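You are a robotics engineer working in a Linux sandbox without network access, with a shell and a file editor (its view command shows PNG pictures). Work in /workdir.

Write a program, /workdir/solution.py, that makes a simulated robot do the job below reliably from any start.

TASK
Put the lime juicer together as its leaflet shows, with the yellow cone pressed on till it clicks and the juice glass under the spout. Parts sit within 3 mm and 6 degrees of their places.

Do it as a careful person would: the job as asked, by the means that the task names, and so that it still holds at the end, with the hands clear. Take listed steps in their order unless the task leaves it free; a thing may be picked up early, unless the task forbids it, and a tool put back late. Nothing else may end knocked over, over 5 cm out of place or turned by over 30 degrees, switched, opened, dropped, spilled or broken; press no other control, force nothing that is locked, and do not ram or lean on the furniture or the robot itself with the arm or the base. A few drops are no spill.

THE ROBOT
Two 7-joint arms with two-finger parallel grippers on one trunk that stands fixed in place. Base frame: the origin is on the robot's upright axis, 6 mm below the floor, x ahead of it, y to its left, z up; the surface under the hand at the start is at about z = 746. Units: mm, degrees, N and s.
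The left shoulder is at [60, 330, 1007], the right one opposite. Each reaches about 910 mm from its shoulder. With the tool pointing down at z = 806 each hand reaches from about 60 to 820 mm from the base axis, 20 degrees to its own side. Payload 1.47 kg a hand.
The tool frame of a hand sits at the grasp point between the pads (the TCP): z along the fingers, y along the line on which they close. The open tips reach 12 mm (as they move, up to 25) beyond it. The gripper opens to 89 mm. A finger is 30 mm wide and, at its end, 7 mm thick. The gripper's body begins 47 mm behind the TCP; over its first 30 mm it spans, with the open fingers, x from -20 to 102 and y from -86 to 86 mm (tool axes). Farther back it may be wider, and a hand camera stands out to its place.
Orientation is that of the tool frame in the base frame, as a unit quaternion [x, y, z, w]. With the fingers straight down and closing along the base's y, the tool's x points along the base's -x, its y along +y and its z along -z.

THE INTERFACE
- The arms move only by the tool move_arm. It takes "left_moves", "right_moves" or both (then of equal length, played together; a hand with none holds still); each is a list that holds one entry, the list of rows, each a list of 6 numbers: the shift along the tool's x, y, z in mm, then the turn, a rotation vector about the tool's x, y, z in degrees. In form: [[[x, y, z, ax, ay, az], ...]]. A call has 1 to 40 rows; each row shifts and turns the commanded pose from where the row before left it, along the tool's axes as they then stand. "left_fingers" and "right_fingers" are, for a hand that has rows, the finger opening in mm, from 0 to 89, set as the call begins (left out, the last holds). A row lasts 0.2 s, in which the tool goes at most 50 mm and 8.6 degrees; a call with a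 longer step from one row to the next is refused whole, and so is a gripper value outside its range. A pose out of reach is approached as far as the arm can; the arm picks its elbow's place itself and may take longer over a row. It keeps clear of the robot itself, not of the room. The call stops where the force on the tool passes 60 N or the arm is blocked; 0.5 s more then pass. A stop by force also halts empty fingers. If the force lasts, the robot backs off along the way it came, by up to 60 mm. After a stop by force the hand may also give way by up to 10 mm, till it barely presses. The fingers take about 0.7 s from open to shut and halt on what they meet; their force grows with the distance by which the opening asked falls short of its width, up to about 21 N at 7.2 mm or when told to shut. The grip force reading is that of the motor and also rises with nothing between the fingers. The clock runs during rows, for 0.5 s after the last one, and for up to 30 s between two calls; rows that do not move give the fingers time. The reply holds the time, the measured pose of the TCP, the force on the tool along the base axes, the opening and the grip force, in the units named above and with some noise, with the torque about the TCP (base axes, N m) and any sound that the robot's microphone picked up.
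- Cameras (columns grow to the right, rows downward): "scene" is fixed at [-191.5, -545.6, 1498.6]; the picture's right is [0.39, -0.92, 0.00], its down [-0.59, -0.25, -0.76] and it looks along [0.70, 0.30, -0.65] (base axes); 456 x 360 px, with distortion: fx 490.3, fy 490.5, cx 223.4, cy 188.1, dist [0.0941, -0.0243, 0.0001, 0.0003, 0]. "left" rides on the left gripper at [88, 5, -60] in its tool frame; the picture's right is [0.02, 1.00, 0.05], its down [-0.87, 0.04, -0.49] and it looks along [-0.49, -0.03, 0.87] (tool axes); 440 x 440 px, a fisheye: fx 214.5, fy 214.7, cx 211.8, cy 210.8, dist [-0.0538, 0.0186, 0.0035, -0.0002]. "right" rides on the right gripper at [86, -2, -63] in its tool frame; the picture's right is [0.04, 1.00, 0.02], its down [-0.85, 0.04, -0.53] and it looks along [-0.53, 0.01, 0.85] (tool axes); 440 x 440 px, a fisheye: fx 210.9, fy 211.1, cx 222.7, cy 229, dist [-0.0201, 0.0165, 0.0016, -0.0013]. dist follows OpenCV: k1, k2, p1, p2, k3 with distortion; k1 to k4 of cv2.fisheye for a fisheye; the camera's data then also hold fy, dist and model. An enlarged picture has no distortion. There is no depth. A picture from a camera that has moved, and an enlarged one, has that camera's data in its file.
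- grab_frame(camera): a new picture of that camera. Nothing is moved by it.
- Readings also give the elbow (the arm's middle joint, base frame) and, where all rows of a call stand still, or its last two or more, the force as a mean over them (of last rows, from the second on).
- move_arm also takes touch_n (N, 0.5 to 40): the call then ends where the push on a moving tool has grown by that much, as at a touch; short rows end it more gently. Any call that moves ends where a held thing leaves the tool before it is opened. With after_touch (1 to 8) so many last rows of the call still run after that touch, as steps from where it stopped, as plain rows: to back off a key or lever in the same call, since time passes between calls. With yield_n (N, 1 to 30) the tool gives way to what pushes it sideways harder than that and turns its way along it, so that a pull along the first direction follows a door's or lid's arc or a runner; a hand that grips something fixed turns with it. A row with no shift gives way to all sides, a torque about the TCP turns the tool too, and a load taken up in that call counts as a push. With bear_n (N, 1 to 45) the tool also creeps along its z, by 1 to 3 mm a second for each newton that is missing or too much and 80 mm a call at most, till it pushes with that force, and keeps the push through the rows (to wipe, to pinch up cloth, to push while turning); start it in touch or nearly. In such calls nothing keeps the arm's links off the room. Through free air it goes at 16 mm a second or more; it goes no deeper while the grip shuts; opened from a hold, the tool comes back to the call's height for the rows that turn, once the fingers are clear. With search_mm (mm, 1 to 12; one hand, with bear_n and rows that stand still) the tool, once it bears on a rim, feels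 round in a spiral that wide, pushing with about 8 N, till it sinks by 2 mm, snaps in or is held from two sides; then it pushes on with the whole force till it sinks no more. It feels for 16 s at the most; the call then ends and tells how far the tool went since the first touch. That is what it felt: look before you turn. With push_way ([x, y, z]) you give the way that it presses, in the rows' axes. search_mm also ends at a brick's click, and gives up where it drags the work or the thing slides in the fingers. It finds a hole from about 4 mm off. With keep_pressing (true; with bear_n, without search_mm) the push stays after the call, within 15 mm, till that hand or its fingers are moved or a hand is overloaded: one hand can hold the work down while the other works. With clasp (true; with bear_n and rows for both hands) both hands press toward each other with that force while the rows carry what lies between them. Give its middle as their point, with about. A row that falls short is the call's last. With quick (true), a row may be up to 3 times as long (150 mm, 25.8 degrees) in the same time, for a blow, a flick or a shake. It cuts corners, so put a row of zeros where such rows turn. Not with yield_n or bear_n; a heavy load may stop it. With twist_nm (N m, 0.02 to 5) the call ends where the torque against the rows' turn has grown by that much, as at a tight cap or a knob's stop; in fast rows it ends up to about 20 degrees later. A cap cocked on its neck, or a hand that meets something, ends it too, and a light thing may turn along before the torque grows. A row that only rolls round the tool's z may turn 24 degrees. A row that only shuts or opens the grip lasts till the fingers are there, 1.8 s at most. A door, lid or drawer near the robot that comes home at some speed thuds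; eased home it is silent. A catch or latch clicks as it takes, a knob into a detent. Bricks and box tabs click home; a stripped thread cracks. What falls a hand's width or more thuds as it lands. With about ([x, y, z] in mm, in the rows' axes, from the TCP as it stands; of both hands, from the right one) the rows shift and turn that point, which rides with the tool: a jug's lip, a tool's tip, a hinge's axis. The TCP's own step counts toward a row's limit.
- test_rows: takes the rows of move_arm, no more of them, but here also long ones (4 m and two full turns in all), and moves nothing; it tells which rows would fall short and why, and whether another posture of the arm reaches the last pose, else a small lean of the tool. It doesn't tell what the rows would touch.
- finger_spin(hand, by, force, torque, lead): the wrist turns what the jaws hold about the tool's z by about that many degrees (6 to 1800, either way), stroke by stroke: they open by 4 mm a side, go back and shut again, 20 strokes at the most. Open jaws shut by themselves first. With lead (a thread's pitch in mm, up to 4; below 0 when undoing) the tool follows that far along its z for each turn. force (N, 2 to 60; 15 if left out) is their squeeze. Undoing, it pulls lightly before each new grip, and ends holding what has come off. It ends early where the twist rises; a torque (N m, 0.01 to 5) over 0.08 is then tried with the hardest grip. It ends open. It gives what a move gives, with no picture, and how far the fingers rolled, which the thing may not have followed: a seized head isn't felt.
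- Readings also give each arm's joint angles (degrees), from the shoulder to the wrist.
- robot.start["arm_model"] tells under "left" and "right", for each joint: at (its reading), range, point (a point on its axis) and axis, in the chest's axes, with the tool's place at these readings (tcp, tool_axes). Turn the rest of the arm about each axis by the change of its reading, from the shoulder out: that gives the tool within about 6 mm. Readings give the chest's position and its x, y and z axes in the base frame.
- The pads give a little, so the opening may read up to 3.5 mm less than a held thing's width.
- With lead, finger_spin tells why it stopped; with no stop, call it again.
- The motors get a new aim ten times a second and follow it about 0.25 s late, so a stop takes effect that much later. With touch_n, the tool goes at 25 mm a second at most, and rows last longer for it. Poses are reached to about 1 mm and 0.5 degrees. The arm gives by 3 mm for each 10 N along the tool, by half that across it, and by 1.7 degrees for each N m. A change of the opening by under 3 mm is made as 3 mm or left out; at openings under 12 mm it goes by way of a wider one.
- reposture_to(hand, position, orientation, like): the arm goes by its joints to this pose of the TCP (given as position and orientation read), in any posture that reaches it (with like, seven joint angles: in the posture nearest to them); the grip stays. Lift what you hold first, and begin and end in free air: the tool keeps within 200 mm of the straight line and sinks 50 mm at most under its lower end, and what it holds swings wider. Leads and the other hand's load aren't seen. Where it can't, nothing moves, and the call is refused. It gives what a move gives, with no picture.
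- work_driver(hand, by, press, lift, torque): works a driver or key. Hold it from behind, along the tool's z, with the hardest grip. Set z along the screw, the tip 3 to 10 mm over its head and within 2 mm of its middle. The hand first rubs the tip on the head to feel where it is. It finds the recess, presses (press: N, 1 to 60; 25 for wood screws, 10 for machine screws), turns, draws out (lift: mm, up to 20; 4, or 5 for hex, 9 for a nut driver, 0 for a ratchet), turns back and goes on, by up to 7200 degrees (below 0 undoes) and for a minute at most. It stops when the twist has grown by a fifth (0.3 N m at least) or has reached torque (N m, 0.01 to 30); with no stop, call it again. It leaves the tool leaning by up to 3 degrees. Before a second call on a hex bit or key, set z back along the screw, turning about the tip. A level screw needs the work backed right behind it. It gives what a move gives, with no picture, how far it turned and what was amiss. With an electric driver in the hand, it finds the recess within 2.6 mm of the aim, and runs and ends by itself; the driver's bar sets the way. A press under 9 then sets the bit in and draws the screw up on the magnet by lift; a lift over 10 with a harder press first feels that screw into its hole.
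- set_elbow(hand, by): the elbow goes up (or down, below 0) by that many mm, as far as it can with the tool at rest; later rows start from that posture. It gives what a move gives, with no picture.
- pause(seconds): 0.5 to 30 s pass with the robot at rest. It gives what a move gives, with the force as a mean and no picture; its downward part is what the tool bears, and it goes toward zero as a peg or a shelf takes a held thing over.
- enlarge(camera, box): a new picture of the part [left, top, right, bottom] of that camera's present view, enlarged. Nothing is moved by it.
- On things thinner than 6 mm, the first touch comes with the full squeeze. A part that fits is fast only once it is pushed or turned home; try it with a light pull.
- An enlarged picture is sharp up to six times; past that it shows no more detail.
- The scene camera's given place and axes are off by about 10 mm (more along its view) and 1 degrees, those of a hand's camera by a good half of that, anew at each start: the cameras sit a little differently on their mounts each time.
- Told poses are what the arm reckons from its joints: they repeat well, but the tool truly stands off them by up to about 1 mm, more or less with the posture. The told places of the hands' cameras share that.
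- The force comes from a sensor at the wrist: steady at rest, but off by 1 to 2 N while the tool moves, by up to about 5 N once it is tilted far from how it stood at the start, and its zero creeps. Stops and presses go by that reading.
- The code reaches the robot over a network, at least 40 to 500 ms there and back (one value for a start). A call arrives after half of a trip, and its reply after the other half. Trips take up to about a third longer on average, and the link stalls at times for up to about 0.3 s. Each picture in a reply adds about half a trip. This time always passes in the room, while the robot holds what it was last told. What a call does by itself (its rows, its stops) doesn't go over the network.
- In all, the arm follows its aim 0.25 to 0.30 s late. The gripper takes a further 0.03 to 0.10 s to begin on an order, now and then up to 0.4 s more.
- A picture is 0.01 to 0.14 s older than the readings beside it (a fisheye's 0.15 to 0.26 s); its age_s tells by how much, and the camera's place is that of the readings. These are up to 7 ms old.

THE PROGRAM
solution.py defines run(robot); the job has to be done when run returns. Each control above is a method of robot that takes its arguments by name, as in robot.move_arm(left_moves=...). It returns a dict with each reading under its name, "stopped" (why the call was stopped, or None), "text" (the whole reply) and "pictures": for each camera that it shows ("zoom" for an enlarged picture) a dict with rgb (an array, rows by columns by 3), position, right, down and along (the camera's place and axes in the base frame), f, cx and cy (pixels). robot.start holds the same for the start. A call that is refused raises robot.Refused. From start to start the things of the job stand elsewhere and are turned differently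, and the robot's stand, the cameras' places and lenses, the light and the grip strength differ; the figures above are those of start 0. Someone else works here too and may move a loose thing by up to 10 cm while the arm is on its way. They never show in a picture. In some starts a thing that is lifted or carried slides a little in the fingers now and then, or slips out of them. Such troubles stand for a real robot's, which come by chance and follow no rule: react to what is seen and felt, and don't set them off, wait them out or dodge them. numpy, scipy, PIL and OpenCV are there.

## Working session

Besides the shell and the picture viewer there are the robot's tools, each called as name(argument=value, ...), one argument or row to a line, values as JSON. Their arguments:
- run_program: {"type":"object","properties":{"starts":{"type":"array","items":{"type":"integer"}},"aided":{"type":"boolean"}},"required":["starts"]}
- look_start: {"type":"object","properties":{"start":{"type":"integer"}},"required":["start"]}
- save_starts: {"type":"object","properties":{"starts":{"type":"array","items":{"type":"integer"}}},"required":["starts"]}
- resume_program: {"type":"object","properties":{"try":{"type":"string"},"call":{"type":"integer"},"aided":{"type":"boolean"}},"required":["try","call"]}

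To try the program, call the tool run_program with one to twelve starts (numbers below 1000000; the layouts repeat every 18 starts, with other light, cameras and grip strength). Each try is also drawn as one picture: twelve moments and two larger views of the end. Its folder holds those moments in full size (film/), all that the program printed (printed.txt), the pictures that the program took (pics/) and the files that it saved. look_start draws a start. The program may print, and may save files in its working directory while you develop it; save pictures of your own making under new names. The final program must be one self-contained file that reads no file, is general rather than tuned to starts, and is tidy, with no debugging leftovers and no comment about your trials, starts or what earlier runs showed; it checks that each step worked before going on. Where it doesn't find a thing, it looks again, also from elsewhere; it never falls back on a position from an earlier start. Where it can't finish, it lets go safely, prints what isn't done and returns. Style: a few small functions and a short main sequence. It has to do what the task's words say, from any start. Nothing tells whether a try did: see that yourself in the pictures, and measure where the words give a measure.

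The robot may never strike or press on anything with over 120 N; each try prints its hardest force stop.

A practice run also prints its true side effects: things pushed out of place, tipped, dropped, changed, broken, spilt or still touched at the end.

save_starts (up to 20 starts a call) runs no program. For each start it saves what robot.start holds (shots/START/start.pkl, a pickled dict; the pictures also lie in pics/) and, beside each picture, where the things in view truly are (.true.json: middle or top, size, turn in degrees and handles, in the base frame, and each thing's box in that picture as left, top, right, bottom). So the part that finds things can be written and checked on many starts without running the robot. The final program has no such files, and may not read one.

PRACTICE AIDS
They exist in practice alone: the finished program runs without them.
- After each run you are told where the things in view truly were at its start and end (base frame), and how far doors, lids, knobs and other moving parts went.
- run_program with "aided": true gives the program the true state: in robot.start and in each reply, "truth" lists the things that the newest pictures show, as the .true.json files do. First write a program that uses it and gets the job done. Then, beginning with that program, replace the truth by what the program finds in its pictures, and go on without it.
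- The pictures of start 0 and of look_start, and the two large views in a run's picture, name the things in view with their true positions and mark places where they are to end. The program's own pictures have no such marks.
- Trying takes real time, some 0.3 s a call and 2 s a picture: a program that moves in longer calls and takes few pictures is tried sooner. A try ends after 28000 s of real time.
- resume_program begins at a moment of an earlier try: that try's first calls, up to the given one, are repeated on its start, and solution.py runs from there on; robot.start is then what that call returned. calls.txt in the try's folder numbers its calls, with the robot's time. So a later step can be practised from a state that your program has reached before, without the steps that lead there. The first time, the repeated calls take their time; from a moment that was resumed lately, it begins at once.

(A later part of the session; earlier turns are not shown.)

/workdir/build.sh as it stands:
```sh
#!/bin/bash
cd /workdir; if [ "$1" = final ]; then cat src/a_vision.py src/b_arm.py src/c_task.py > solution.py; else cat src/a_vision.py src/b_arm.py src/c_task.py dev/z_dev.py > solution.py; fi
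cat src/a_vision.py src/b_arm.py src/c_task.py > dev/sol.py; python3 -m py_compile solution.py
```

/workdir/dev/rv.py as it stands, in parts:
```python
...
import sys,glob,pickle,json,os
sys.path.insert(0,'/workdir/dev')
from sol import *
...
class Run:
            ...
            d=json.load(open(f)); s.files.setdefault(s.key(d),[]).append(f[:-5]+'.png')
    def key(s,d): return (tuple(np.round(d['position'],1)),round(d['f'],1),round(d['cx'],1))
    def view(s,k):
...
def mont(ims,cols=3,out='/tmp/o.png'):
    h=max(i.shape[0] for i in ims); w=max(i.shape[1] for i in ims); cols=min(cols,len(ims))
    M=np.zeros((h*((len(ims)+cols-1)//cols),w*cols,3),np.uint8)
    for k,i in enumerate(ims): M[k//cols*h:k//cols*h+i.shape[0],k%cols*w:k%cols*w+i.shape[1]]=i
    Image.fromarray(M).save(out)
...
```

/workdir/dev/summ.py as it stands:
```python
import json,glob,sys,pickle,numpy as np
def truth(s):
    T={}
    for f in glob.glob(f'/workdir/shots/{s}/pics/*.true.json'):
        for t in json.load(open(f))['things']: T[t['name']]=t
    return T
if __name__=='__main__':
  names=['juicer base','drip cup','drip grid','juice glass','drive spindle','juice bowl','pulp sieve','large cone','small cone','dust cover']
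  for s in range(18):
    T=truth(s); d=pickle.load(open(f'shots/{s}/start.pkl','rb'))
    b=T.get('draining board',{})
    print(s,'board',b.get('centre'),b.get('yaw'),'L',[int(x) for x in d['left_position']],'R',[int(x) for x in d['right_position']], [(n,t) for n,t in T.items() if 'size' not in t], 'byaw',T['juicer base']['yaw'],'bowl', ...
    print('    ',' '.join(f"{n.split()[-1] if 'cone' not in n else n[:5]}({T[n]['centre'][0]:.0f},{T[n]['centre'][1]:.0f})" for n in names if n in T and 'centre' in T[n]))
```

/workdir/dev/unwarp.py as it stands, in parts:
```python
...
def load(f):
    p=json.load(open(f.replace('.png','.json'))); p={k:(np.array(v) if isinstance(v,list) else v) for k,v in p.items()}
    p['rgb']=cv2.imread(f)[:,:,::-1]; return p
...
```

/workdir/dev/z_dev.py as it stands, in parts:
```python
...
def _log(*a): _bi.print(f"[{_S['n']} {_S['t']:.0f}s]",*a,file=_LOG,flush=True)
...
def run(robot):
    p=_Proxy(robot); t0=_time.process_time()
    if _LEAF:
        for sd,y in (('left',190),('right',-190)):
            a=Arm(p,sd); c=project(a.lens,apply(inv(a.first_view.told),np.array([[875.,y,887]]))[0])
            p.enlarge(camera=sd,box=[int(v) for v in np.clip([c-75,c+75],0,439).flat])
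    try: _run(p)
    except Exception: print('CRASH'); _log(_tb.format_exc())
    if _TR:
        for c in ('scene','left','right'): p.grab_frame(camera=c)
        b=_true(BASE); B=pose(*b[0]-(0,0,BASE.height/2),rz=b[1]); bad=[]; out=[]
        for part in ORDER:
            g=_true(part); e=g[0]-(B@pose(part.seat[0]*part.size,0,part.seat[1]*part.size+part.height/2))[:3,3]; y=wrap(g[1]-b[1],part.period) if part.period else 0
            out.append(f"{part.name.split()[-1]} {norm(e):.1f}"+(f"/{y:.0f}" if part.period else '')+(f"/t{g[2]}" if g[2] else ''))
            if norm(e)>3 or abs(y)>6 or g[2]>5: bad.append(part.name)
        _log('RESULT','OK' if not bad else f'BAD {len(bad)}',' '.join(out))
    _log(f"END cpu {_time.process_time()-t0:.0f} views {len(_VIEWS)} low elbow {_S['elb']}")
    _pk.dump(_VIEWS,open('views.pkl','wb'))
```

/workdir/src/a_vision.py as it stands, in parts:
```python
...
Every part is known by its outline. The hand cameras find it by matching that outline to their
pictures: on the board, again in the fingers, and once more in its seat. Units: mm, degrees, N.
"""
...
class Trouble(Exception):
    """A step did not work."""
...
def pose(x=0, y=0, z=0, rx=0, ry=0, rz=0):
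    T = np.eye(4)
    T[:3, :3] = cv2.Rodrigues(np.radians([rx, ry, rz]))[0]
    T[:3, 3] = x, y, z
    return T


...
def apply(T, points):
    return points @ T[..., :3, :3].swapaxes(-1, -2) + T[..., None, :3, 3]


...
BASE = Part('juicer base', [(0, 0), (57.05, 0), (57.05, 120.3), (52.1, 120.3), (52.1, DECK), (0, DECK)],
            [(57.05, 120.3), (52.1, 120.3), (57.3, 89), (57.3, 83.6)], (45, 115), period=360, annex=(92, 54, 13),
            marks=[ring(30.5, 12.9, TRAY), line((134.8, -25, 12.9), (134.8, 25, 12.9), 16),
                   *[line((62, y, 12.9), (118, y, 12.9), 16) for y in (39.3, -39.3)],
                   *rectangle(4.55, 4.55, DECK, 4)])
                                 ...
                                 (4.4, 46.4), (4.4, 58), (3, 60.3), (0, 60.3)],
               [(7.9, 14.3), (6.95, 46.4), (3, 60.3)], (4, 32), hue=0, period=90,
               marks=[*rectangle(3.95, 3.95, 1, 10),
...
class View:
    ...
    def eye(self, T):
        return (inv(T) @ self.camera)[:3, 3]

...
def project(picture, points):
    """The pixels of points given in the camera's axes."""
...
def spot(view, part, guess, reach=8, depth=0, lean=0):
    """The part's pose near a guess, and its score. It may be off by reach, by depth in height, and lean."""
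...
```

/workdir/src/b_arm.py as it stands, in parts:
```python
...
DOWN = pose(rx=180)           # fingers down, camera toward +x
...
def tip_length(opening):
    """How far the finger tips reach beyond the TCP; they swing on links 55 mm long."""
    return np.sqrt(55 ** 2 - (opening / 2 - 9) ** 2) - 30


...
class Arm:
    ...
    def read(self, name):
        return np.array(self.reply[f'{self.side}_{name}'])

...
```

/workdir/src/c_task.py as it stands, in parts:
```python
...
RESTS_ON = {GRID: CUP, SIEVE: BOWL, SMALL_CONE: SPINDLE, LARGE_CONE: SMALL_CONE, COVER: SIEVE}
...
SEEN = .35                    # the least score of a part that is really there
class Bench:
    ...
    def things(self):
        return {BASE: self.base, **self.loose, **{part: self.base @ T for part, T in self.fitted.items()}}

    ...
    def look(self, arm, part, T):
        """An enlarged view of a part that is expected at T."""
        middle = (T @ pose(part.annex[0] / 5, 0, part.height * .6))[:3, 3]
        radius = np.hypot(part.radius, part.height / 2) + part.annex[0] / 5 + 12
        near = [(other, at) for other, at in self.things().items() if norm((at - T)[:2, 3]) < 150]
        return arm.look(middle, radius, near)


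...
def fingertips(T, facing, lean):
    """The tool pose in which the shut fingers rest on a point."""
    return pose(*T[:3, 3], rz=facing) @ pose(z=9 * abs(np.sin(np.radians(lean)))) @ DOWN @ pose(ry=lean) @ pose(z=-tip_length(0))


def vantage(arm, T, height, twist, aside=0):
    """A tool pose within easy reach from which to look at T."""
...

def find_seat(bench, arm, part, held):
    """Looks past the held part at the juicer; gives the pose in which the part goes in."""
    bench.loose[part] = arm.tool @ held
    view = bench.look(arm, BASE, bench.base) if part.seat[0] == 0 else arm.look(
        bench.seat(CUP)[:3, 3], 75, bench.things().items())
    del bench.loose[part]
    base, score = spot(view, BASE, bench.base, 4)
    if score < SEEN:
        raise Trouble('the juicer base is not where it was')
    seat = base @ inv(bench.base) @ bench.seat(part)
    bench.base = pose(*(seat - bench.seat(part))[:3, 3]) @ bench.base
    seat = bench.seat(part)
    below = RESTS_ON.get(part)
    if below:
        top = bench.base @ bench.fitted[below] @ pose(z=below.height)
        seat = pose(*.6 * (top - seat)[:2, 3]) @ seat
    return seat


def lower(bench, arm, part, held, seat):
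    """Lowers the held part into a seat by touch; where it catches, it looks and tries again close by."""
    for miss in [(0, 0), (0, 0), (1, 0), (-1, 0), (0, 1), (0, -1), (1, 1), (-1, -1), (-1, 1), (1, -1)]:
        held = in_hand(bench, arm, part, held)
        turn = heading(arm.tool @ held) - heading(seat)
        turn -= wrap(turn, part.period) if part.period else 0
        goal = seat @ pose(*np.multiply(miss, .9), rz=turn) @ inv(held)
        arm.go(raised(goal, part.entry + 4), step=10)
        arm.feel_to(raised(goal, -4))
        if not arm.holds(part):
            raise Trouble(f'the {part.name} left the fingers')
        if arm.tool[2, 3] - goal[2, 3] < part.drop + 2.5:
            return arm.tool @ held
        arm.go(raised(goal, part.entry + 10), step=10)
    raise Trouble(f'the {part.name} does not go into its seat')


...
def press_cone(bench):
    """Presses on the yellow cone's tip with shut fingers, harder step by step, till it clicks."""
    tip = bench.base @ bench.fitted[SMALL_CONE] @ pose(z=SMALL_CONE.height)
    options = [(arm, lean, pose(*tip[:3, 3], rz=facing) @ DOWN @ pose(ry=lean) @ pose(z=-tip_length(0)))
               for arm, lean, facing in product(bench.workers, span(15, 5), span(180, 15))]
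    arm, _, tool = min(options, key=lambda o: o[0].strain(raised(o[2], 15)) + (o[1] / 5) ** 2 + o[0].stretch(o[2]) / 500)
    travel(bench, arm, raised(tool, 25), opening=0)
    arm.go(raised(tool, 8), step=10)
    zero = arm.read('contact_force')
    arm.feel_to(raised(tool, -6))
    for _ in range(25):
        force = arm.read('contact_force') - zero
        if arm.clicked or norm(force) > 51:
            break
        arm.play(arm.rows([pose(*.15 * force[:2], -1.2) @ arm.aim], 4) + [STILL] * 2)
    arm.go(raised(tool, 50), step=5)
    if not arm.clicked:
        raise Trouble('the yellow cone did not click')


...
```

View /tmp/o.png

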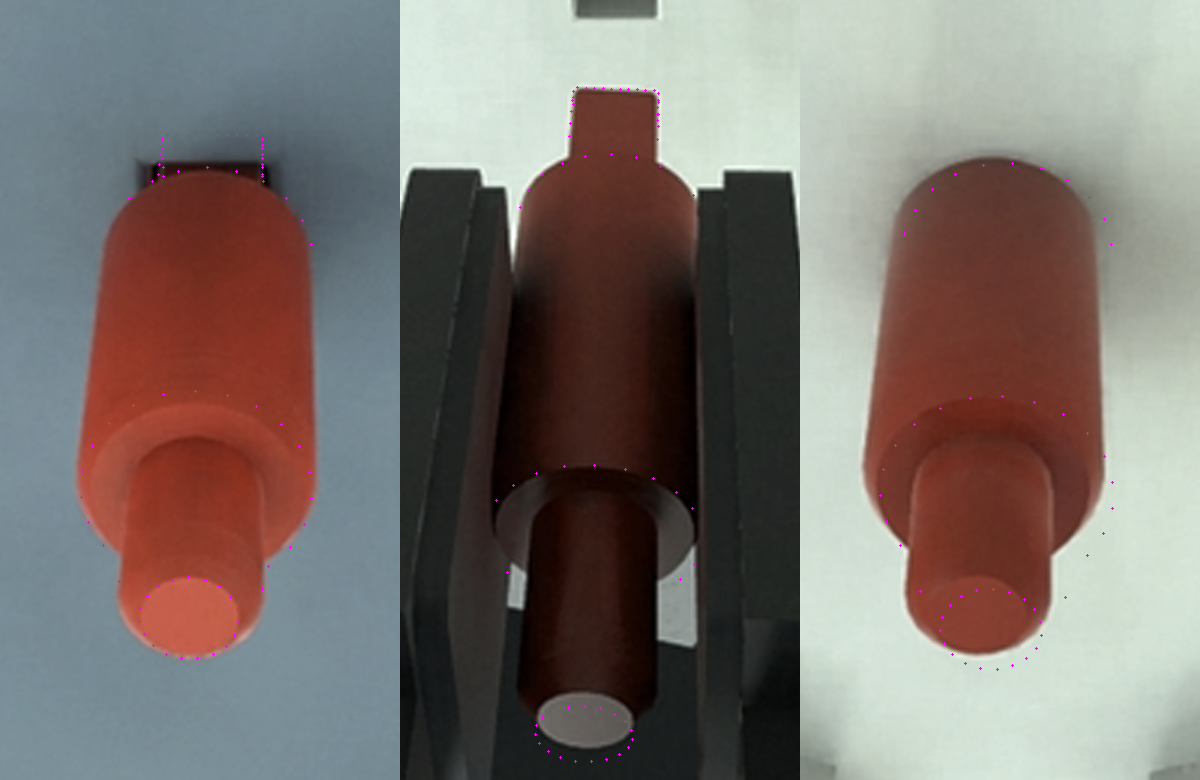

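run_program(
  starts=[1],
  aided=true,
)

```text
start 1: the program ran to its end; ended at 284 s after 152 calls; force stops 0; side effects: jc sieve is still touched; picture: runs/013_start1/film.png
truly, at the start (base frame, mm): juicer base middle [588.0, 15.0, 817.0], turned -98.0 degrees; drip cup middle [471.0, -147.0, 766.0], turned -88.0 degrees; drip grid middle [709.0, -248.0, 765.0], turned -90.0 degrees; juice glass middle [584.0, -264.0, 792.0], turned 139.0 degrees; drive spindle middle [489.0, 86.0, 781.0], turned 95.0 degrees; juice bowl middle [641.0, 151.0, 778.0], turned -38.0 degrees; pulp sieve middle [681.0, -139.0, 773.0], turned -20.0 degrees; large cone middle [663.0, 262.0, 783.0], turned 143.0 degrees; dust cover middle [492.0, 197.0, 793.0], turned 149.0 degrees; small cone middle [496.0, -223.0, 777.0], turned 68.0 degrees; pudding sample middle [510.0, -388.0, 768.0], turned -92.0 degrees; water beaker middle [583.0, -411.0, 777.0], turned -98.0 degrees; draining board middle [585.0, -13.0, 753.0], turned -85.0 degrees
truly, at the end (base frame, mm): juicer base middle [588.0, 15.0, 817.0], turned -98.0 degrees; drip cup middle [533.0, 23.0, 772.0], turned -61.0 degrees; drip grid middle [533.0, 24.0, 775.0], turned 82.0 degrees; juice glass middle [532.0, 23.0, 815.0], turned 157.0 degrees; drive spindle middle [626.0, 10.0, 886.0], turned 84.0 degrees; juice bowl middle [610.0, 12.0, 889.0], turned -98.0 degrees; pulp sieve middle [576.0, 9.0, 984.0], turned -22.0 degrees; large cone middle [663.0, 262.0, 783.0], turned 143.0 degrees; dust cover middle [492.0, 197.0, 793.0], turned 149.0 degrees; small cone middle [496.0, -223.0, 777.0], turned 68.0 degrees; draining board middle [585.0, -13.0, 753.0], turned -85.0 degrees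; napkin middle [606.0, 497.0, 768.0], its own corners [[604.0, 566.0, 749.0], [517.0, 465.0, 752.0], [600.0, 369.0, 749.0], [687.0, 583.0, 751.0]], 29% lying open; tasting tray leaflet middle [944.0, -153.0, 885.0], turned -86.0 degrees; pudding sample middle [510.0, -388.0, 768.0], turned -92.0 degrees; water beaker middle [583.0, -411.0, 777.0], turned -98.0 degrees
pulp sieve: the juicer base is not where it was
```

```bash
cd /workdir && grep -v '   mv' runs/013_start1/log.txt | grep -v 'cand' | sed -n '6p;12,100p' | cut -c1-200; cat > /tmp/a.py <<'EOF'
import sys; sys.path.insert(0,'/workdir/dev')
from rv import *
from summ import truth
ims=[]
for s in [0,1,2,3,5,6,7,8,9,10,11,12,13,14,15,16,17,19,22,40]:
    b=None
    for k in range(s%18,58,18): b=b or truth(k).get('draining board')
    d=pickle.load(open(f'/workdir/shots/{s}/start.pkl','rb')); p=d['pictures']['scene']
    c=(b or truth(s)['juicer base'])['centre']
    T=pose(c[0]+330,c[1]+320,885)@pose(ry=20)
    u,v=np.meshgrid(np.linspace(330,-330,400),np.linspace(170,-170,200))
    P=apply(T,np.stack([0*u,u,v],-1).reshape(-1,3))
    C=np.eye(4); C[:3]=np.transpose([p[k] for k in ('right','down','along','position')])
    px=project(p,apply(inv(C),P)).reshape(200,400,2)
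    im=cv2.remap(p['rgb'],np.float32(px),None,cv2.INTER_CUBIC); im=np.uint8(np.clip(im*(220/np.percentile(im,80)),0,255)); cv2.putText(im,str(s),(3,20),0,.7,(255,0,0),2); ims.append(im)
mont(ims,4)
EOF
python3 /tmp/a.py
```

```text
[15 29s] CAL right [1.51, 3.32, 1.22, 0.53, -0.03, 0.57] size 0.9868 [625.9   9.3 759. ] h172.2 t0.0 ERR [-0.2 -0.3  1.3] yaw 0.2 truetilt 0
[31 56s] CAL left [5.07, 1.49, -7.58, -0.05, 0.4, -0.73] size 0.9834 [626.1  11.  758.9] h172.7 t0.0 ERR [0.2 1.4 1. ] yaw 0.7 truetilt 0
[46 86s] PLAN drip cup right | psi 100 lean 0 str 375 | psi 116 lean 0 str 515 crowd 0.0
[50 113s]  spot drip cup v16 score 0.95 [ 470.8 -147.3  758.9] h4.6 t0.0 ERR [-0.2 -0.3  0.6] yaw 0.0 truetilt 0
[56 124s]  spot juicer base v17 score 0.74 [625.6   9.5 758.8] h172.2 t0.0 ERR [-0.3 -0.2  1. ] yaw 0.2 truetilt 0
[58 126s]  in_hand drip cup v18 slid/firm/used [0.84, 0.83, 0.83] change [ 0.6  0.5 -0.1  0.1 -0.1 -0. ] [531.4  23.3 793.4] h32.5 t0.2 ERR [0.3 0.4 0.1] yaw 0.0 truetilt 0
[60 129s]  lowered drip cup [0.9 0.7 0.5]
[63 132s]  spot drip cup v19 score 0.93 [532.5  23.2 764.5] h32.5 t0.0 ERR [-0.5  0.2  0.2] yaw 0.0 truetilt 0
[63 132s] SEATED drip cup [-0.7 -0.9 -0.1]
[63 132s] PLAN drip grid right | psi 131 lean 0 str 580 | psi 116 lean 0 str 514 crowd 0.0
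[67 138s]  spot drip grid v20 score 0.85 [ 709.6 -248.6  758.9] h-19.3 t0.0 ERR [ 0.6 -0.6  0.8] yaw -19.3 truetilt 0
[67 138s]  spot drip grid v20 score 0.93 [ 709.5 -248.5  759.1] h0.2 t0.0 ERR [ 0.5 -0.5  0.9] yaw 0.2 truetilt 0
[67 138s] PLAN drip grid right | psi -27 lean 0 str 579 | psi 116 lean 0 str 514 crowd 0.0
[71 146s]  spot drip grid v21 score 0.94 [ 708.2 -248.   759.1] h0.1 t0.0 ERR [-0.8  0.   1. ] yaw 0.1 truetilt 0
[71 146s]  spot drip grid v21 score 0.94 [ 708.2 -248.   759.2] h0.1 t0.0 ERR [-0.8  0.   1.1] yaw 0.1 truetilt 0
[77 159s]  spot juicer base v22 score 0.85 [626.3   9.5 759.1] h172.2 t0.0 ERR [ 0.4 -0.2  1.2] yaw 0.2 truetilt 0
[79 161s]  in_hand drip grid v23 slid/firm/used [0.8, 0.78, 0.78] change [ 0.7 -0.2 -0.2 -0.1 -0.1 -0.1] [530.9  22.3 802.2] h172.6 t0.3 ERR [-0.2 -0.7  1.1] yaw -0.4 truetilt 0
[81 164s]  lowered drip grid [0.6 0.3 2.7]
[84 167s]  spot drip grid v24 score 0.82 [532.6  23.2 769. ] h172.0 t0.6 ERR [-0.4 -0.8  0.9] yaw 0.0 truetilt 0
[84 167s] SEATED drip grid [-0.1 -0.9  0.1]
[84 167s] PLAN drive spindle left | psi -36 lean 7 str 393 | psi -48 lean 7 str 570 crowd 0.0
[89 176s]  spot drive spindle v25 score 0.78 [488.7  87.1 751.8] h4.6 t0.0 ERR [-0.3  1.1  0.4] yaw -0.4 truetilt 0
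[95 188s]  spot juicer base v26 score 0.89 [626.4  10.9 759.1] h173.1 t0.0 ERR [0.5 1.2 1.3] yaw 1.1 truetilt 0
[97 190s]  in_hand drive spindle v27 slid/firm/used [0.78, 0.77, 0.77] change [ 0.3  0.7 -0.2  0.1  0.1  0.7] [626.3   9.1 892.3] h-8.0 t0.7 ERR [-0.1  1.2 -0.1] yaw -1.0 truetilt 1
[99 194s]  lowered drive spindle [ 0.2 -0.5 -0.7]
[102 198s]  spot drive spindle v28 score 0.87 [626.6  10.5 856.5] h-7.5 t0.1 ERR [-0.4  0.5  0.2] yaw -1.5 truetilt 0
[102 198s] SEATED drive spindle [-0.3  0.4 -0.8]
[102 198s] PLAN juice glass right | psi -3 lean 0 str 457 | psi -14 lean 0 str 521 crowd 0.0
[107 206s]  spot juice glass v29 score 0.67 [ 583.3 -263.5  759. ] h4.6 t0.0 ERR [-0.7  0.5  0.8] yaw 0.0 truetilt 0
[113 219s]  spot juicer base v30 score 0.72 [625.7   9.3 759.2] h172.0 t0.0 ERR [-0.1 -0.4  1.3] yaw 0.0 truetilt 0
[115 221s]  in_hand juice glass v31 slid/firm/used [0.53, 0.51, 0.51] change [ 0.2 -0.3  0.5 -0.  -0.  -0. ] [532.3  22.4 803.9] h22.6 t0.2 ERR [-0.6 -0.5 -0.4] yaw 0.0 truetilt 0
[117 224s]  lowered juice glass [ 0.8  0.5 -0.8]
[120 227s]  spot juice glass v32 score 0.49 [532.5  22.7 782.3] h22.6 t0.2 ERR [-0.4 -0.3  1.1] yaw 0.0 truetilt 0
[120 227s] SEATED juice glass [-0.7 -0.4 -0.2]
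[120 227s] PLAN juice bowl left | psi 17 lean 0 str 536 | psi -28 lean 0 str 591 crowd 0.0
[125 238s]  spot juice bowl v33 score 0.85 [650.2 163.3 758.9] h-127.7 t0.0 ERR [-0.2  0.3  0.3] yaw 0.3 truetilt 0
[131 250s]  spot juicer base v34 score 0.85 [626.5  11.2 759.1] h172.8 t0.0 ERR [0.7 1.5 1.3] yaw 0.8 truetilt 0
[133 252s]  in_hand juice bowl v35 slid/firm/used [0.54, 0.54, 0.54] change [ 0.5  0.6 -0.   0.  -0.1  0.6] [625.3  10.  938.8] h172.1 t0.2 ERR [0.2 0.  0.2] yaw 0.1 truetilt 0
[135 259s]  lowered juice bowl [-0.1 -0.3  0. ]
[138 263s]  spot juice bowl v36 score 0.71 [625.5  10.  870.2] h172.1 t0.2 ERR [0.5 0.  0.6] yaw 0.1 truetilt 0
[138 263s] SEATED juice bowl [ 0.9  1.3 -0.4]
[138 263s] PLAN pulp sieve right | psi -7 lean 0 str 565 | psi -24 lean 0 str 588 crowd 0.0
[143 272s]  spot pulp sieve v37 score 0.93 [ 680.7 -139.2  759. ] h4.6 t0.0 ERR [-0.3 -0.2  0.7] yaw 0.0 truetilt 0
[149 283s]  spot juicer base v38 score 0.00 [623.5   8.2 759.1] h172.7 t0.0 ERR [-2.3 -1.5  1.3] yaw 0.7 truetilt 0
[149 283s] PRINT pulp sieve: the juicer base is not where it was
[152 283s] RESULT BAD 4 cup 1.2 grid 1.6/0 spindle 0.4/2 glass 0.1 bowl 0.9/0 sieve 90.6 cone 302.6 cone 293.9 cover 278.7
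[152 283s] END cpu 31 views 39 low elbow 1166.9
```

View /tmp/o.png

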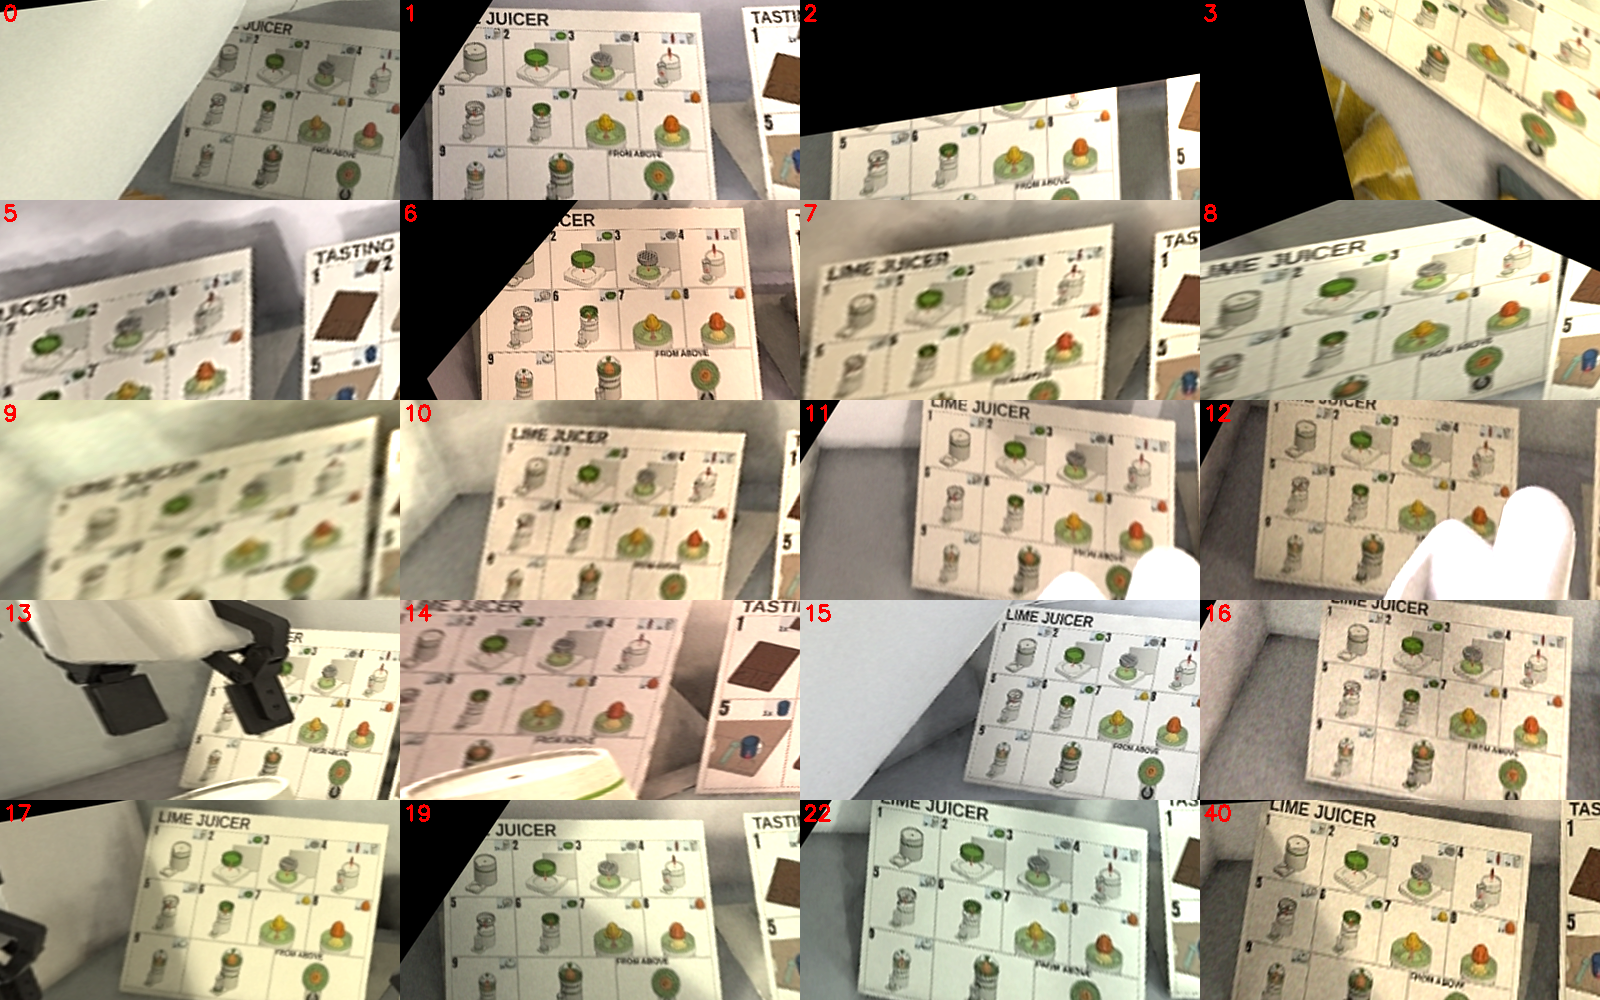

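```bash
cd /workdir && python3 - <<'EOF'
p='src/c_task.py'; s=open(p).read()
a=s.index('def find_seat('); b=s.index('def lower')
s=s[:a]+'''def find_seat(bench, arm, part, held):
    """Looks past the held part at what it is to rest on; gives the pose in which it goes in."""
    below = RESTS_ON.get(part, BASE)
    known, seat = bench.things()[below], bench.seat(part)
    blockers = [*bench.things().items(), (part, arm.tool @ held)]
    view = arm.look(seat[:3, 3], 80 if below is BASE else below.radius + 25, blockers)
    T, score = spot(view, below, known, 5)
    if score < SEEN:
        raise Trouble(f'the {below.name} is not where it was')
    return pose(*(T @ inv(known) @ seat + known - bench.seat(below) - seat)[:2, 3]) @ seat


'''+s[b:]
s=s.replace("@ DOWN @ pose(ry=lean) @ pose(z=-tip_length(0))\n\n\ndef vantage","@ DOWN @ pose(ry=lean) @ pose(z=-25.2)\n\n\ndef vantage")
s=s.replace("pose(*tip[:3, 3], rz=facing) @ DOWN @ pose(ry=lean) @ pose(z=-tip_length(0)))","fingertips(tip, facing, lean))")
open(p,'w').write(s)
p='src/a_vision.py'; s=open(p).read()
s=s.replace("(4, 32), hue=0","(3, 45), hue=0")
open(p,'w').write(s)
p='dev/z_dev.py'; s=open(p).read()
s=s.replace("        _log('RESULT'","        _log('RESULT'")
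open(p,'w').write(s)
EOF
./build.sh
cat > dev/lg.sh <<'EOF'
#!/bin/bash
# short summary of runs: lg.sh 014
for d in /workdir/runs/$1_start*; do echo "== $d"; grep -E "CAL|PRINT|EVENT|MOVED|RESULT|END|Error|SLID" $d/log.txt | cut -c1-${2:-210}; done
EOF
chmod +x dev/lg.sh
```

```text
(no output)
```

run_program(
  starts=[0,2,3,5],
  aided=true,
)

```text
start 0: the program ran to its end; ended at 403 s after 170 calls; force stops 0; side effects: none; picture: runs/014_start0/film.png
truly, at the start (base frame, mm): juicer base middle [443.0, -185.0, 816.0], turned -114.0 degrees; drip cup middle [315.0, -228.0, 764.0], turned -173.0 degrees; drip grid middle [514.0, -455.0, 763.0], turned 159.0 degrees; juice glass middle [360.0, -431.0, 791.0], turned 39.0 degrees; drive spindle middle [408.0, -41.0, 779.0], turned -15.0 degrees; juice bowl middle [567.0, -49.0, 776.0], turned -72.0 degrees; pulp sieve middle [499.0, -357.0, 771.0], turned 85.0 degrees; large cone middle [290.0, -365.0, 781.0], turned 35.0 degrees; dust cover middle [436.0, 64.0, 792.0], turned 47.0 degrees; small cone middle [641.0, 47.0, 775.0], turned 26.0 degrees; water beaker middle [346.0, -529.0, 777.0], turned -135.0 degrees; cream pot middle [417.0, -628.0, 765.0], turned -128.0 degrees; tasting spoon middle [480.0, -628.0, 752.0], turned -157.0 degrees; pudding sample middle [257.0, -578.0, 767.0], turned -105.0 degrees; tasting tray leaflet middle [750.0, -456.0, 875.0], turned -105.0 degrees; draining board middle [463.0, -170.0, 751.0], turned -106.0 degrees
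truly, at the end (base frame, mm): juicer base middle [443.0, -185.0, 816.0], turned -114.0 degrees; drip cup middle [392.0, -162.0, 770.0], turned 159.0 degrees; drip grid middle [392.0, -163.0, 773.0], turned 66.0 degrees; juice glass middle [360.0, -431.0, 791.0], turned 39.0 degrees; drive spindle middle [479.0, -202.0, 886.0], turned -22.0 degrees; juice bowl middle [567.0, -49.0, 776.0], turned -72.0 degrees; pulp sieve middle [499.0, -357.0, 771.0], turned 85.0 degrees; large cone middle [290.0, -365.0, 781.0], turned 35.0 degrees; dust cover middle [436.0, 64.0, 792.0], turned 47.0 degrees; small cone middle [641.0, 47.0, 775.0], turned 26.0 degrees; draining board middle [463.0, -170.0, 751.0], turned -106.0 degrees; juicer leaflet middle [828.0, -20.0, 875.0], turned -104.0 degrees; water beaker middle [346.0, -529.0, 777.0], turned -135.0 degrees; napkin middle [638.0, 268.0, 765.0], its own corners [[658.0, 333.0, 747.0], [543.0, 266.0, 750.0], [592.0, 149.0, 747.0], [742.0, 324.0, 748.0]], 29% lying open; pudding sample middle [257.0, -578.0, 767.0], turned -105.0 degrees; cream pot middle [417.0, -628.0, 765.0], turned -128.0 degrees
drive spindle: the drive spindle sits off its place
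drive spindle: the drive spindle is not where it was
drive spindle: the drive spindle is not where it was
drive spindle: the drive spindle is not where it was

start 2: the program ran to its end; ended at 422 s after 246 calls; force stops 0; side effects: none; picture: runs/014_start2/film.png
truly, at the start (base frame, mm): juicer base middle [508.0, -41.0, 805.0], turned -59.0 degrees; drip cup middle [430.0, -171.0, 754.0], turned -80.0 degrees; drip grid middle [669.0, -249.0, 753.0], turned 90.0 degrees; juice glass middle [557.0, -290.0, 780.0], turned 173.0 degrees; drive spindle middle [420.0, 59.0, 769.0], turned 101.0 degrees; juice bowl middle [555.0, 138.0, 766.0], turned -125.0 degrees; pulp sieve middle [617.0, -144.0, 761.0], turned -73.0 degrees; large cone middle [463.0, -278.0, 770.0], turned -99.0 degrees; dust cover middle [409.0, 182.0, 781.0], turned -79.0 degrees; small cone middle [581.0, 267.0, 765.0], turned -128.0 degrees; water beaker middle [474.0, -403.0, 767.0], turned -77.0 degrees; cream pot middle [549.0, -398.0, 755.0], turned -50.0 degrees; draining board middle [525.0, -28.0, 742.0], turned -79.0 degrees; pudding sample middle [419.0, -501.0, 757.0], turned -50.0 degrees; tasting spoon middle [680.0, -379.0, 743.0], turned -96.0 degrees
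truly, at the end (base frame, mm): juicer base middle [508.0, -41.0, 805.0], turned -59.0 degrees; drip cup middle [460.0, -70.0, 760.0], turned -82.0 degrees; drip grid middle [459.0, -71.0, 763.0], turned -61.0 degrees; juice glass middle [460.0, -69.0, 803.0], turned 171.0 degrees; juice bowl middle [528.0, -29.0, 876.0], turned -63.0 degrees; pulp sieve middle [543.0, -23.0, 895.0], turned -73.0 degrees; large cone middle [542.0, -21.0, 915.0], turned -96.0 degrees; dust cover middle [409.0, 182.0, 781.0], turned -79.0 degrees; small cone middle [541.0, -22.0, 907.0], turned -129.0 degrees; draining board middle [525.0, -28.0, 742.0], turned -79.0 degrees; napkin middle [470.0, 432.0, 756.0], its own corners [[465.0, 501.0, 737.0], [383.0, 395.0, 740.0], [471.0, 305.0, 737.0], [546.0, 522.0, 739.0]], 29% lying open; tasting tray leaflet middle [841.0, -200.0, 866.0], turned -83.0 degrees; juicer leaflet middle [802.0, 287.0, 866.0], turned -82.0 degrees; cream pot middle [549.0, -398.0, 755.0], turned -50.0 degrees; water beaker middle [474.0, -403.0, 767.0], turned -77.0 degrees
orange cone: the orange cone sits off its place

start 3: the program ran to its end; ended at 336 s after 106 calls; force stops 0; side effects: none; picture: runs/014_start3/film.png
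truly, at the start (base frame, mm): juicer base middle [548.0, -352.0, 811.0], turned -138.0 degrees; drip cup middle [388.0, -354.0, 759.0], turned 24.0 degrees; drip grid middle [435.0, -611.0, 758.0], turned 37.0 degrees; juice glass middle [380.0, -519.0, 785.0], turned -123.0 degrees; drive spindle middle [550.0, -221.0, 774.0], turned -128.0 degrees; juice bowl middle [702.0, -313.0, 771.0], turned -82.0 degrees; pulp sieve middle [522.0, -504.0, 766.0], turned -81.0 degrees; large cone middle [339.0, -444.0, 776.0], turned -39.0 degrees; dust cover middle [627.0, -121.0, 786.0], turned -97.0 degrees; small cone middle [801.0, -209.0, 770.0], turned -164.0 degrees; pudding sample middle [235.0, -573.0, 761.0], turned -119.0 degrees
truly, at the end (base frame, mm): juicer base middle [548.0, -353.0, 811.0], turned -137.0 degrees; drip cup middle [509.0, -311.0, 765.0], turned -129.0 degrees; drip grid middle [435.0, -611.0, 758.0], turned 37.0 degrees; juice glass middle [380.0, -519.0, 785.0], turned -123.0 degrees; drive spindle middle [550.0, -221.0, 774.0], turned -128.0 degrees; juice bowl middle [702.0, -313.0, 771.0], turned -82.0 degrees; pulp sieve middle [522.0, -504.0, 766.0], turned -81.0 degrees; large cone middle [339.0, -444.0, 776.0], turned -39.0 degrees; dust cover middle [627.0, -122.0, 786.0], turned -97.0 degrees; small cone middle [801.0, -209.0, 770.0], turned -164.0 degrees; draining board middle [545.0, -359.0, 747.0], turned -131.0 degrees; juicer leaflet middle [1001.0, -237.0, 867.0], turned -122.0 degrees; napkin middle [826.0, 57.0, 761.0], its own corners [[865.0, 113.0, 742.0], [735.0, 82.0, 745.0], [747.0, -43.0, 742.0], [942.0, 78.0, 744.0]], 29% lying open
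drip cup: stopped in row 34 (right hand): the held thing left the tool; the commanded pose is now the measured one
drip cup: the fingers met something on their way to the drip cup
drip cup: the fingers met something on their way to the drip cup
drip cup: the fingers met something on their way to the drip cup

start 5: the program ran to its end; ended at 370 s after 140 calls; force stops 0; side effects: none; picture: runs/014_start5/film.png
truly, at the start (base frame, mm): juicer base middle [535.0, 35.0, 802.0], turned -79.0 degrees; drip cup middle [427.0, -78.0, 749.0], turned 76.0 degrees; drip grid middle [686.0, -215.0, 748.0], turned -1.0 degrees; juice glass middle [555.0, -189.0, 776.0], turned 152.0 degrees; drive spindle middle [444.0, 159.0, 765.0], turned 96.0 degrees; juice bowl middle [617.0, 187.0, 761.0], turned 169.0 degrees; pulp sieve middle [651.0, -70.0, 756.0], turned 104.0 degrees; large cone middle [464.0, -160.0, 766.0], turned -27.0 degrees; dust cover middle [438.0, 271.0, 777.0], turned -143.0 degrees; small cone middle [610.0, 353.0, 761.0], turned 158.0 degrees; water beaker middle [541.0, -373.0, 762.0], turned -81.0 degrees; pudding sample middle [453.0, -393.0, 752.0], turned -39.0 degrees; cream pot middle [608.0, -307.0, 750.0], turned -96.0 degrees; draining board middle [544.0, 59.0, 736.0], turned -84.0 degrees
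truly, at the end (base frame, mm): juicer base middle [535.0, 35.0, 802.0], turned -79.0 degrees; drip cup middle [477.0, 24.0, 755.0], turned 52.0 degrees; drip grid middle [687.0, -215.0, 748.0], turned -1.0 degrees; juice glass middle [556.0, -189.0, 776.0], turned 152.0 degrees; drive spindle middle [444.0, 159.0, 765.0], turned 96.0 degrees; juice bowl middle [617.0, 187.0, 761.0], turned 169.0 degrees; pulp sieve middle [651.0, -70.0, 756.0], turned 104.0 degrees; large cone middle [464.0, -160.0, 766.0], turned -27.0 degrees; dust cover middle [439.0, 272.0, 777.0], turned -143.0 degrees; small cone middle [610.0, 353.0, 761.0], turned 158.0 degrees; draining board middle [544.0, 59.0, 736.0], turned -84.0 degrees; pudding sample middle [453.0, -393.0, 752.0], turned -39.0 degrees; juicer leaflet middle [796.0, 444.0, 865.0], turned -75.0 degrees; water beaker middle [541.0, -373.0, 762.0], turned -81.0 degrees; napkin middle [461.0, 538.0, 751.0], its own corners [[450.0, 606.0, 732.0], [378.0, 494.0, 735.0], [474.0, 411.0, 732.0], [529.0, 635.0, 734.0]], 29% lying open; cream pot middle [608.0, -307.0, 750.0], turned -96.0 degrees
drip cup: the drip cup sits off its place
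drip cup: the fingers met something on their way to the drip cup
drip cup: the fingers met something on their way to the drip cup
drip cup: the fingers met something on their way to the drip cup
```

```bash
cd /workdir; dev/lg.sh 014
```

```text
== /workdir/runs/014_start0
[15 29s] CAL left [-4.36, 1.11, -3.03, 0.32, -0.19, 0.07] size 1.0041 [ 477.6 -201.5  755.3] h155.7 t0.0 ERR [-1.1 -0.6 -0.3] yaw -0.3 truetilt 0
[31 60s] CAL right [2.59, -2.96, 11.62, -0.08, -0.09, -0.0] size 1.0012 [ 479.3 -202.7  754.9] h155.6 t0.0 ERR [ 0.7 -1.8 -0.9] yaw -0.4 truetilt 0
[99 202s] PRINT drive spindle: the drive spindle sits off its place
[117 256s] PRINT drive spindle: the drive spindle is not where it was
[135 308s] PRINT drive spindle: the drive spindle is not where it was
[153 360s] PRINT drive spindle: the drive spindle is not where it was
[170 387s] RESULT BAD 6 cup 1.8 grid 2.2/0 spindle 1.2/2 glass 272.1 bowl 219.0/42 sieve 209.4 cone 330.5 cone 291.0 cover 312.1
[170 387s] END cpu 97 views 48 low elbow 1199.0
== /workdir/runs/014_start2
[15 29s] CAL left [1.15, 0.83, 0.2, -0.48, 0.25, -0.02] size 0.9759 [541.2 -22.2 745.6] h-149.2 t0.0 ERR [ 0.7 -0.8 -0.7] yaw -0.2 truetilt 0
[31 56s] CAL right [-0.91, 1.22, -2.93, 0.26, -0.13, 0.07] size 0.9814 [540.8 -21.5 745. ] h-149.3 t0.0 ERR [ 0.  -0.2 -1. ] yaw -0.3 truetilt 0
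[225 387s] EVENT ['heard: snap']
[243 421s] PRINT orange cone: the orange cone sits off its place
[246 421s] RESULT BAD 2 cup 0.7 grid 1.2/-2 spindle 0.9/6 glass 1.2 bowl 1.2/-4 sieve 3.1 cone 1.4 cone 2.2 cover 288.6
[246 421s] END cpu 34 views 59 low elbow 1187.0
== /workdir/runs/014_start3
[15 33s] CAL right [2.12, -2.32, 7.46, 0.39, -0.35, -0.03] size 0.9899 [ 574.2 -380.1  750.2] h132.4 t0.0 ERR [ 0.5  0.5 -1.3] yaw 0.4 truetilt 0
[36 104s] EVENT ['heard: thud', 'stopped in row 34 (right hand): the held thing left the tool; the commanded pose is now the measured one']
[36 104s] PRINT drip cup: stopped in row 34 (right hand): the held thing left the tool; the commanded pose is now the measured one
[54 163s] PRINT drip cup: the fingers met something on their way to the drip cup
[72 224s] PRINT drip cup: the fingers met something on their way to the drip cup
[90 284s] PRINT drip cup: the fingers met something on their way to the drip cup
[106 315s] RESULT BAD 8 cup 0.4 grid 308.9/-6 spindle 193.7/9 glass 245.7 bowl 194.8/55 sieve 191.3 cone 319.6 cone 284.8 cover 308.6
[106 315s] END cpu 101 views 31 low elbow 1227.0
== /workdir/runs/014_start5
[15 30s] CAL right [3.03, 0.2, -3.12, 0.4, -0.05, -0.06] size 1.0177 [574.5  42.2 740.7] h-168.8 t0.0 ERR [ 0.6 -0.4 -0. ] yaw 0.2 truetilt 0
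[31 59s] CAL left [-3.42, -0.38, -4.52, -0.37, -0.29, 0.16] size 1.0115 [573.3  42.7 740.6] h-168.8 t0.0 ERR [-0.3  0.2 -0.6] yaw 0.2 truetilt 0
[62 137s] PRINT drip cup: the drip cup sits off its place
[82 197s] PRINT drip cup: the fingers met something on their way to the drip cup
[102 256s] PRINT drip cup: the fingers met something on their way to the drip cup
[122 317s] PRINT drip cup: the fingers met something on their way to the drip cup
[140 350s] RESULT BAD 8 cup 0.9 grid 317.7/78 spindle 204.9/-5 glass 228.0 bowl 177.4/-112 sieve 195.6 cone 345.6 cone 275.5 cover 311.5
[140 350s] END cpu 108 views 39 low elbow 1209.9
```

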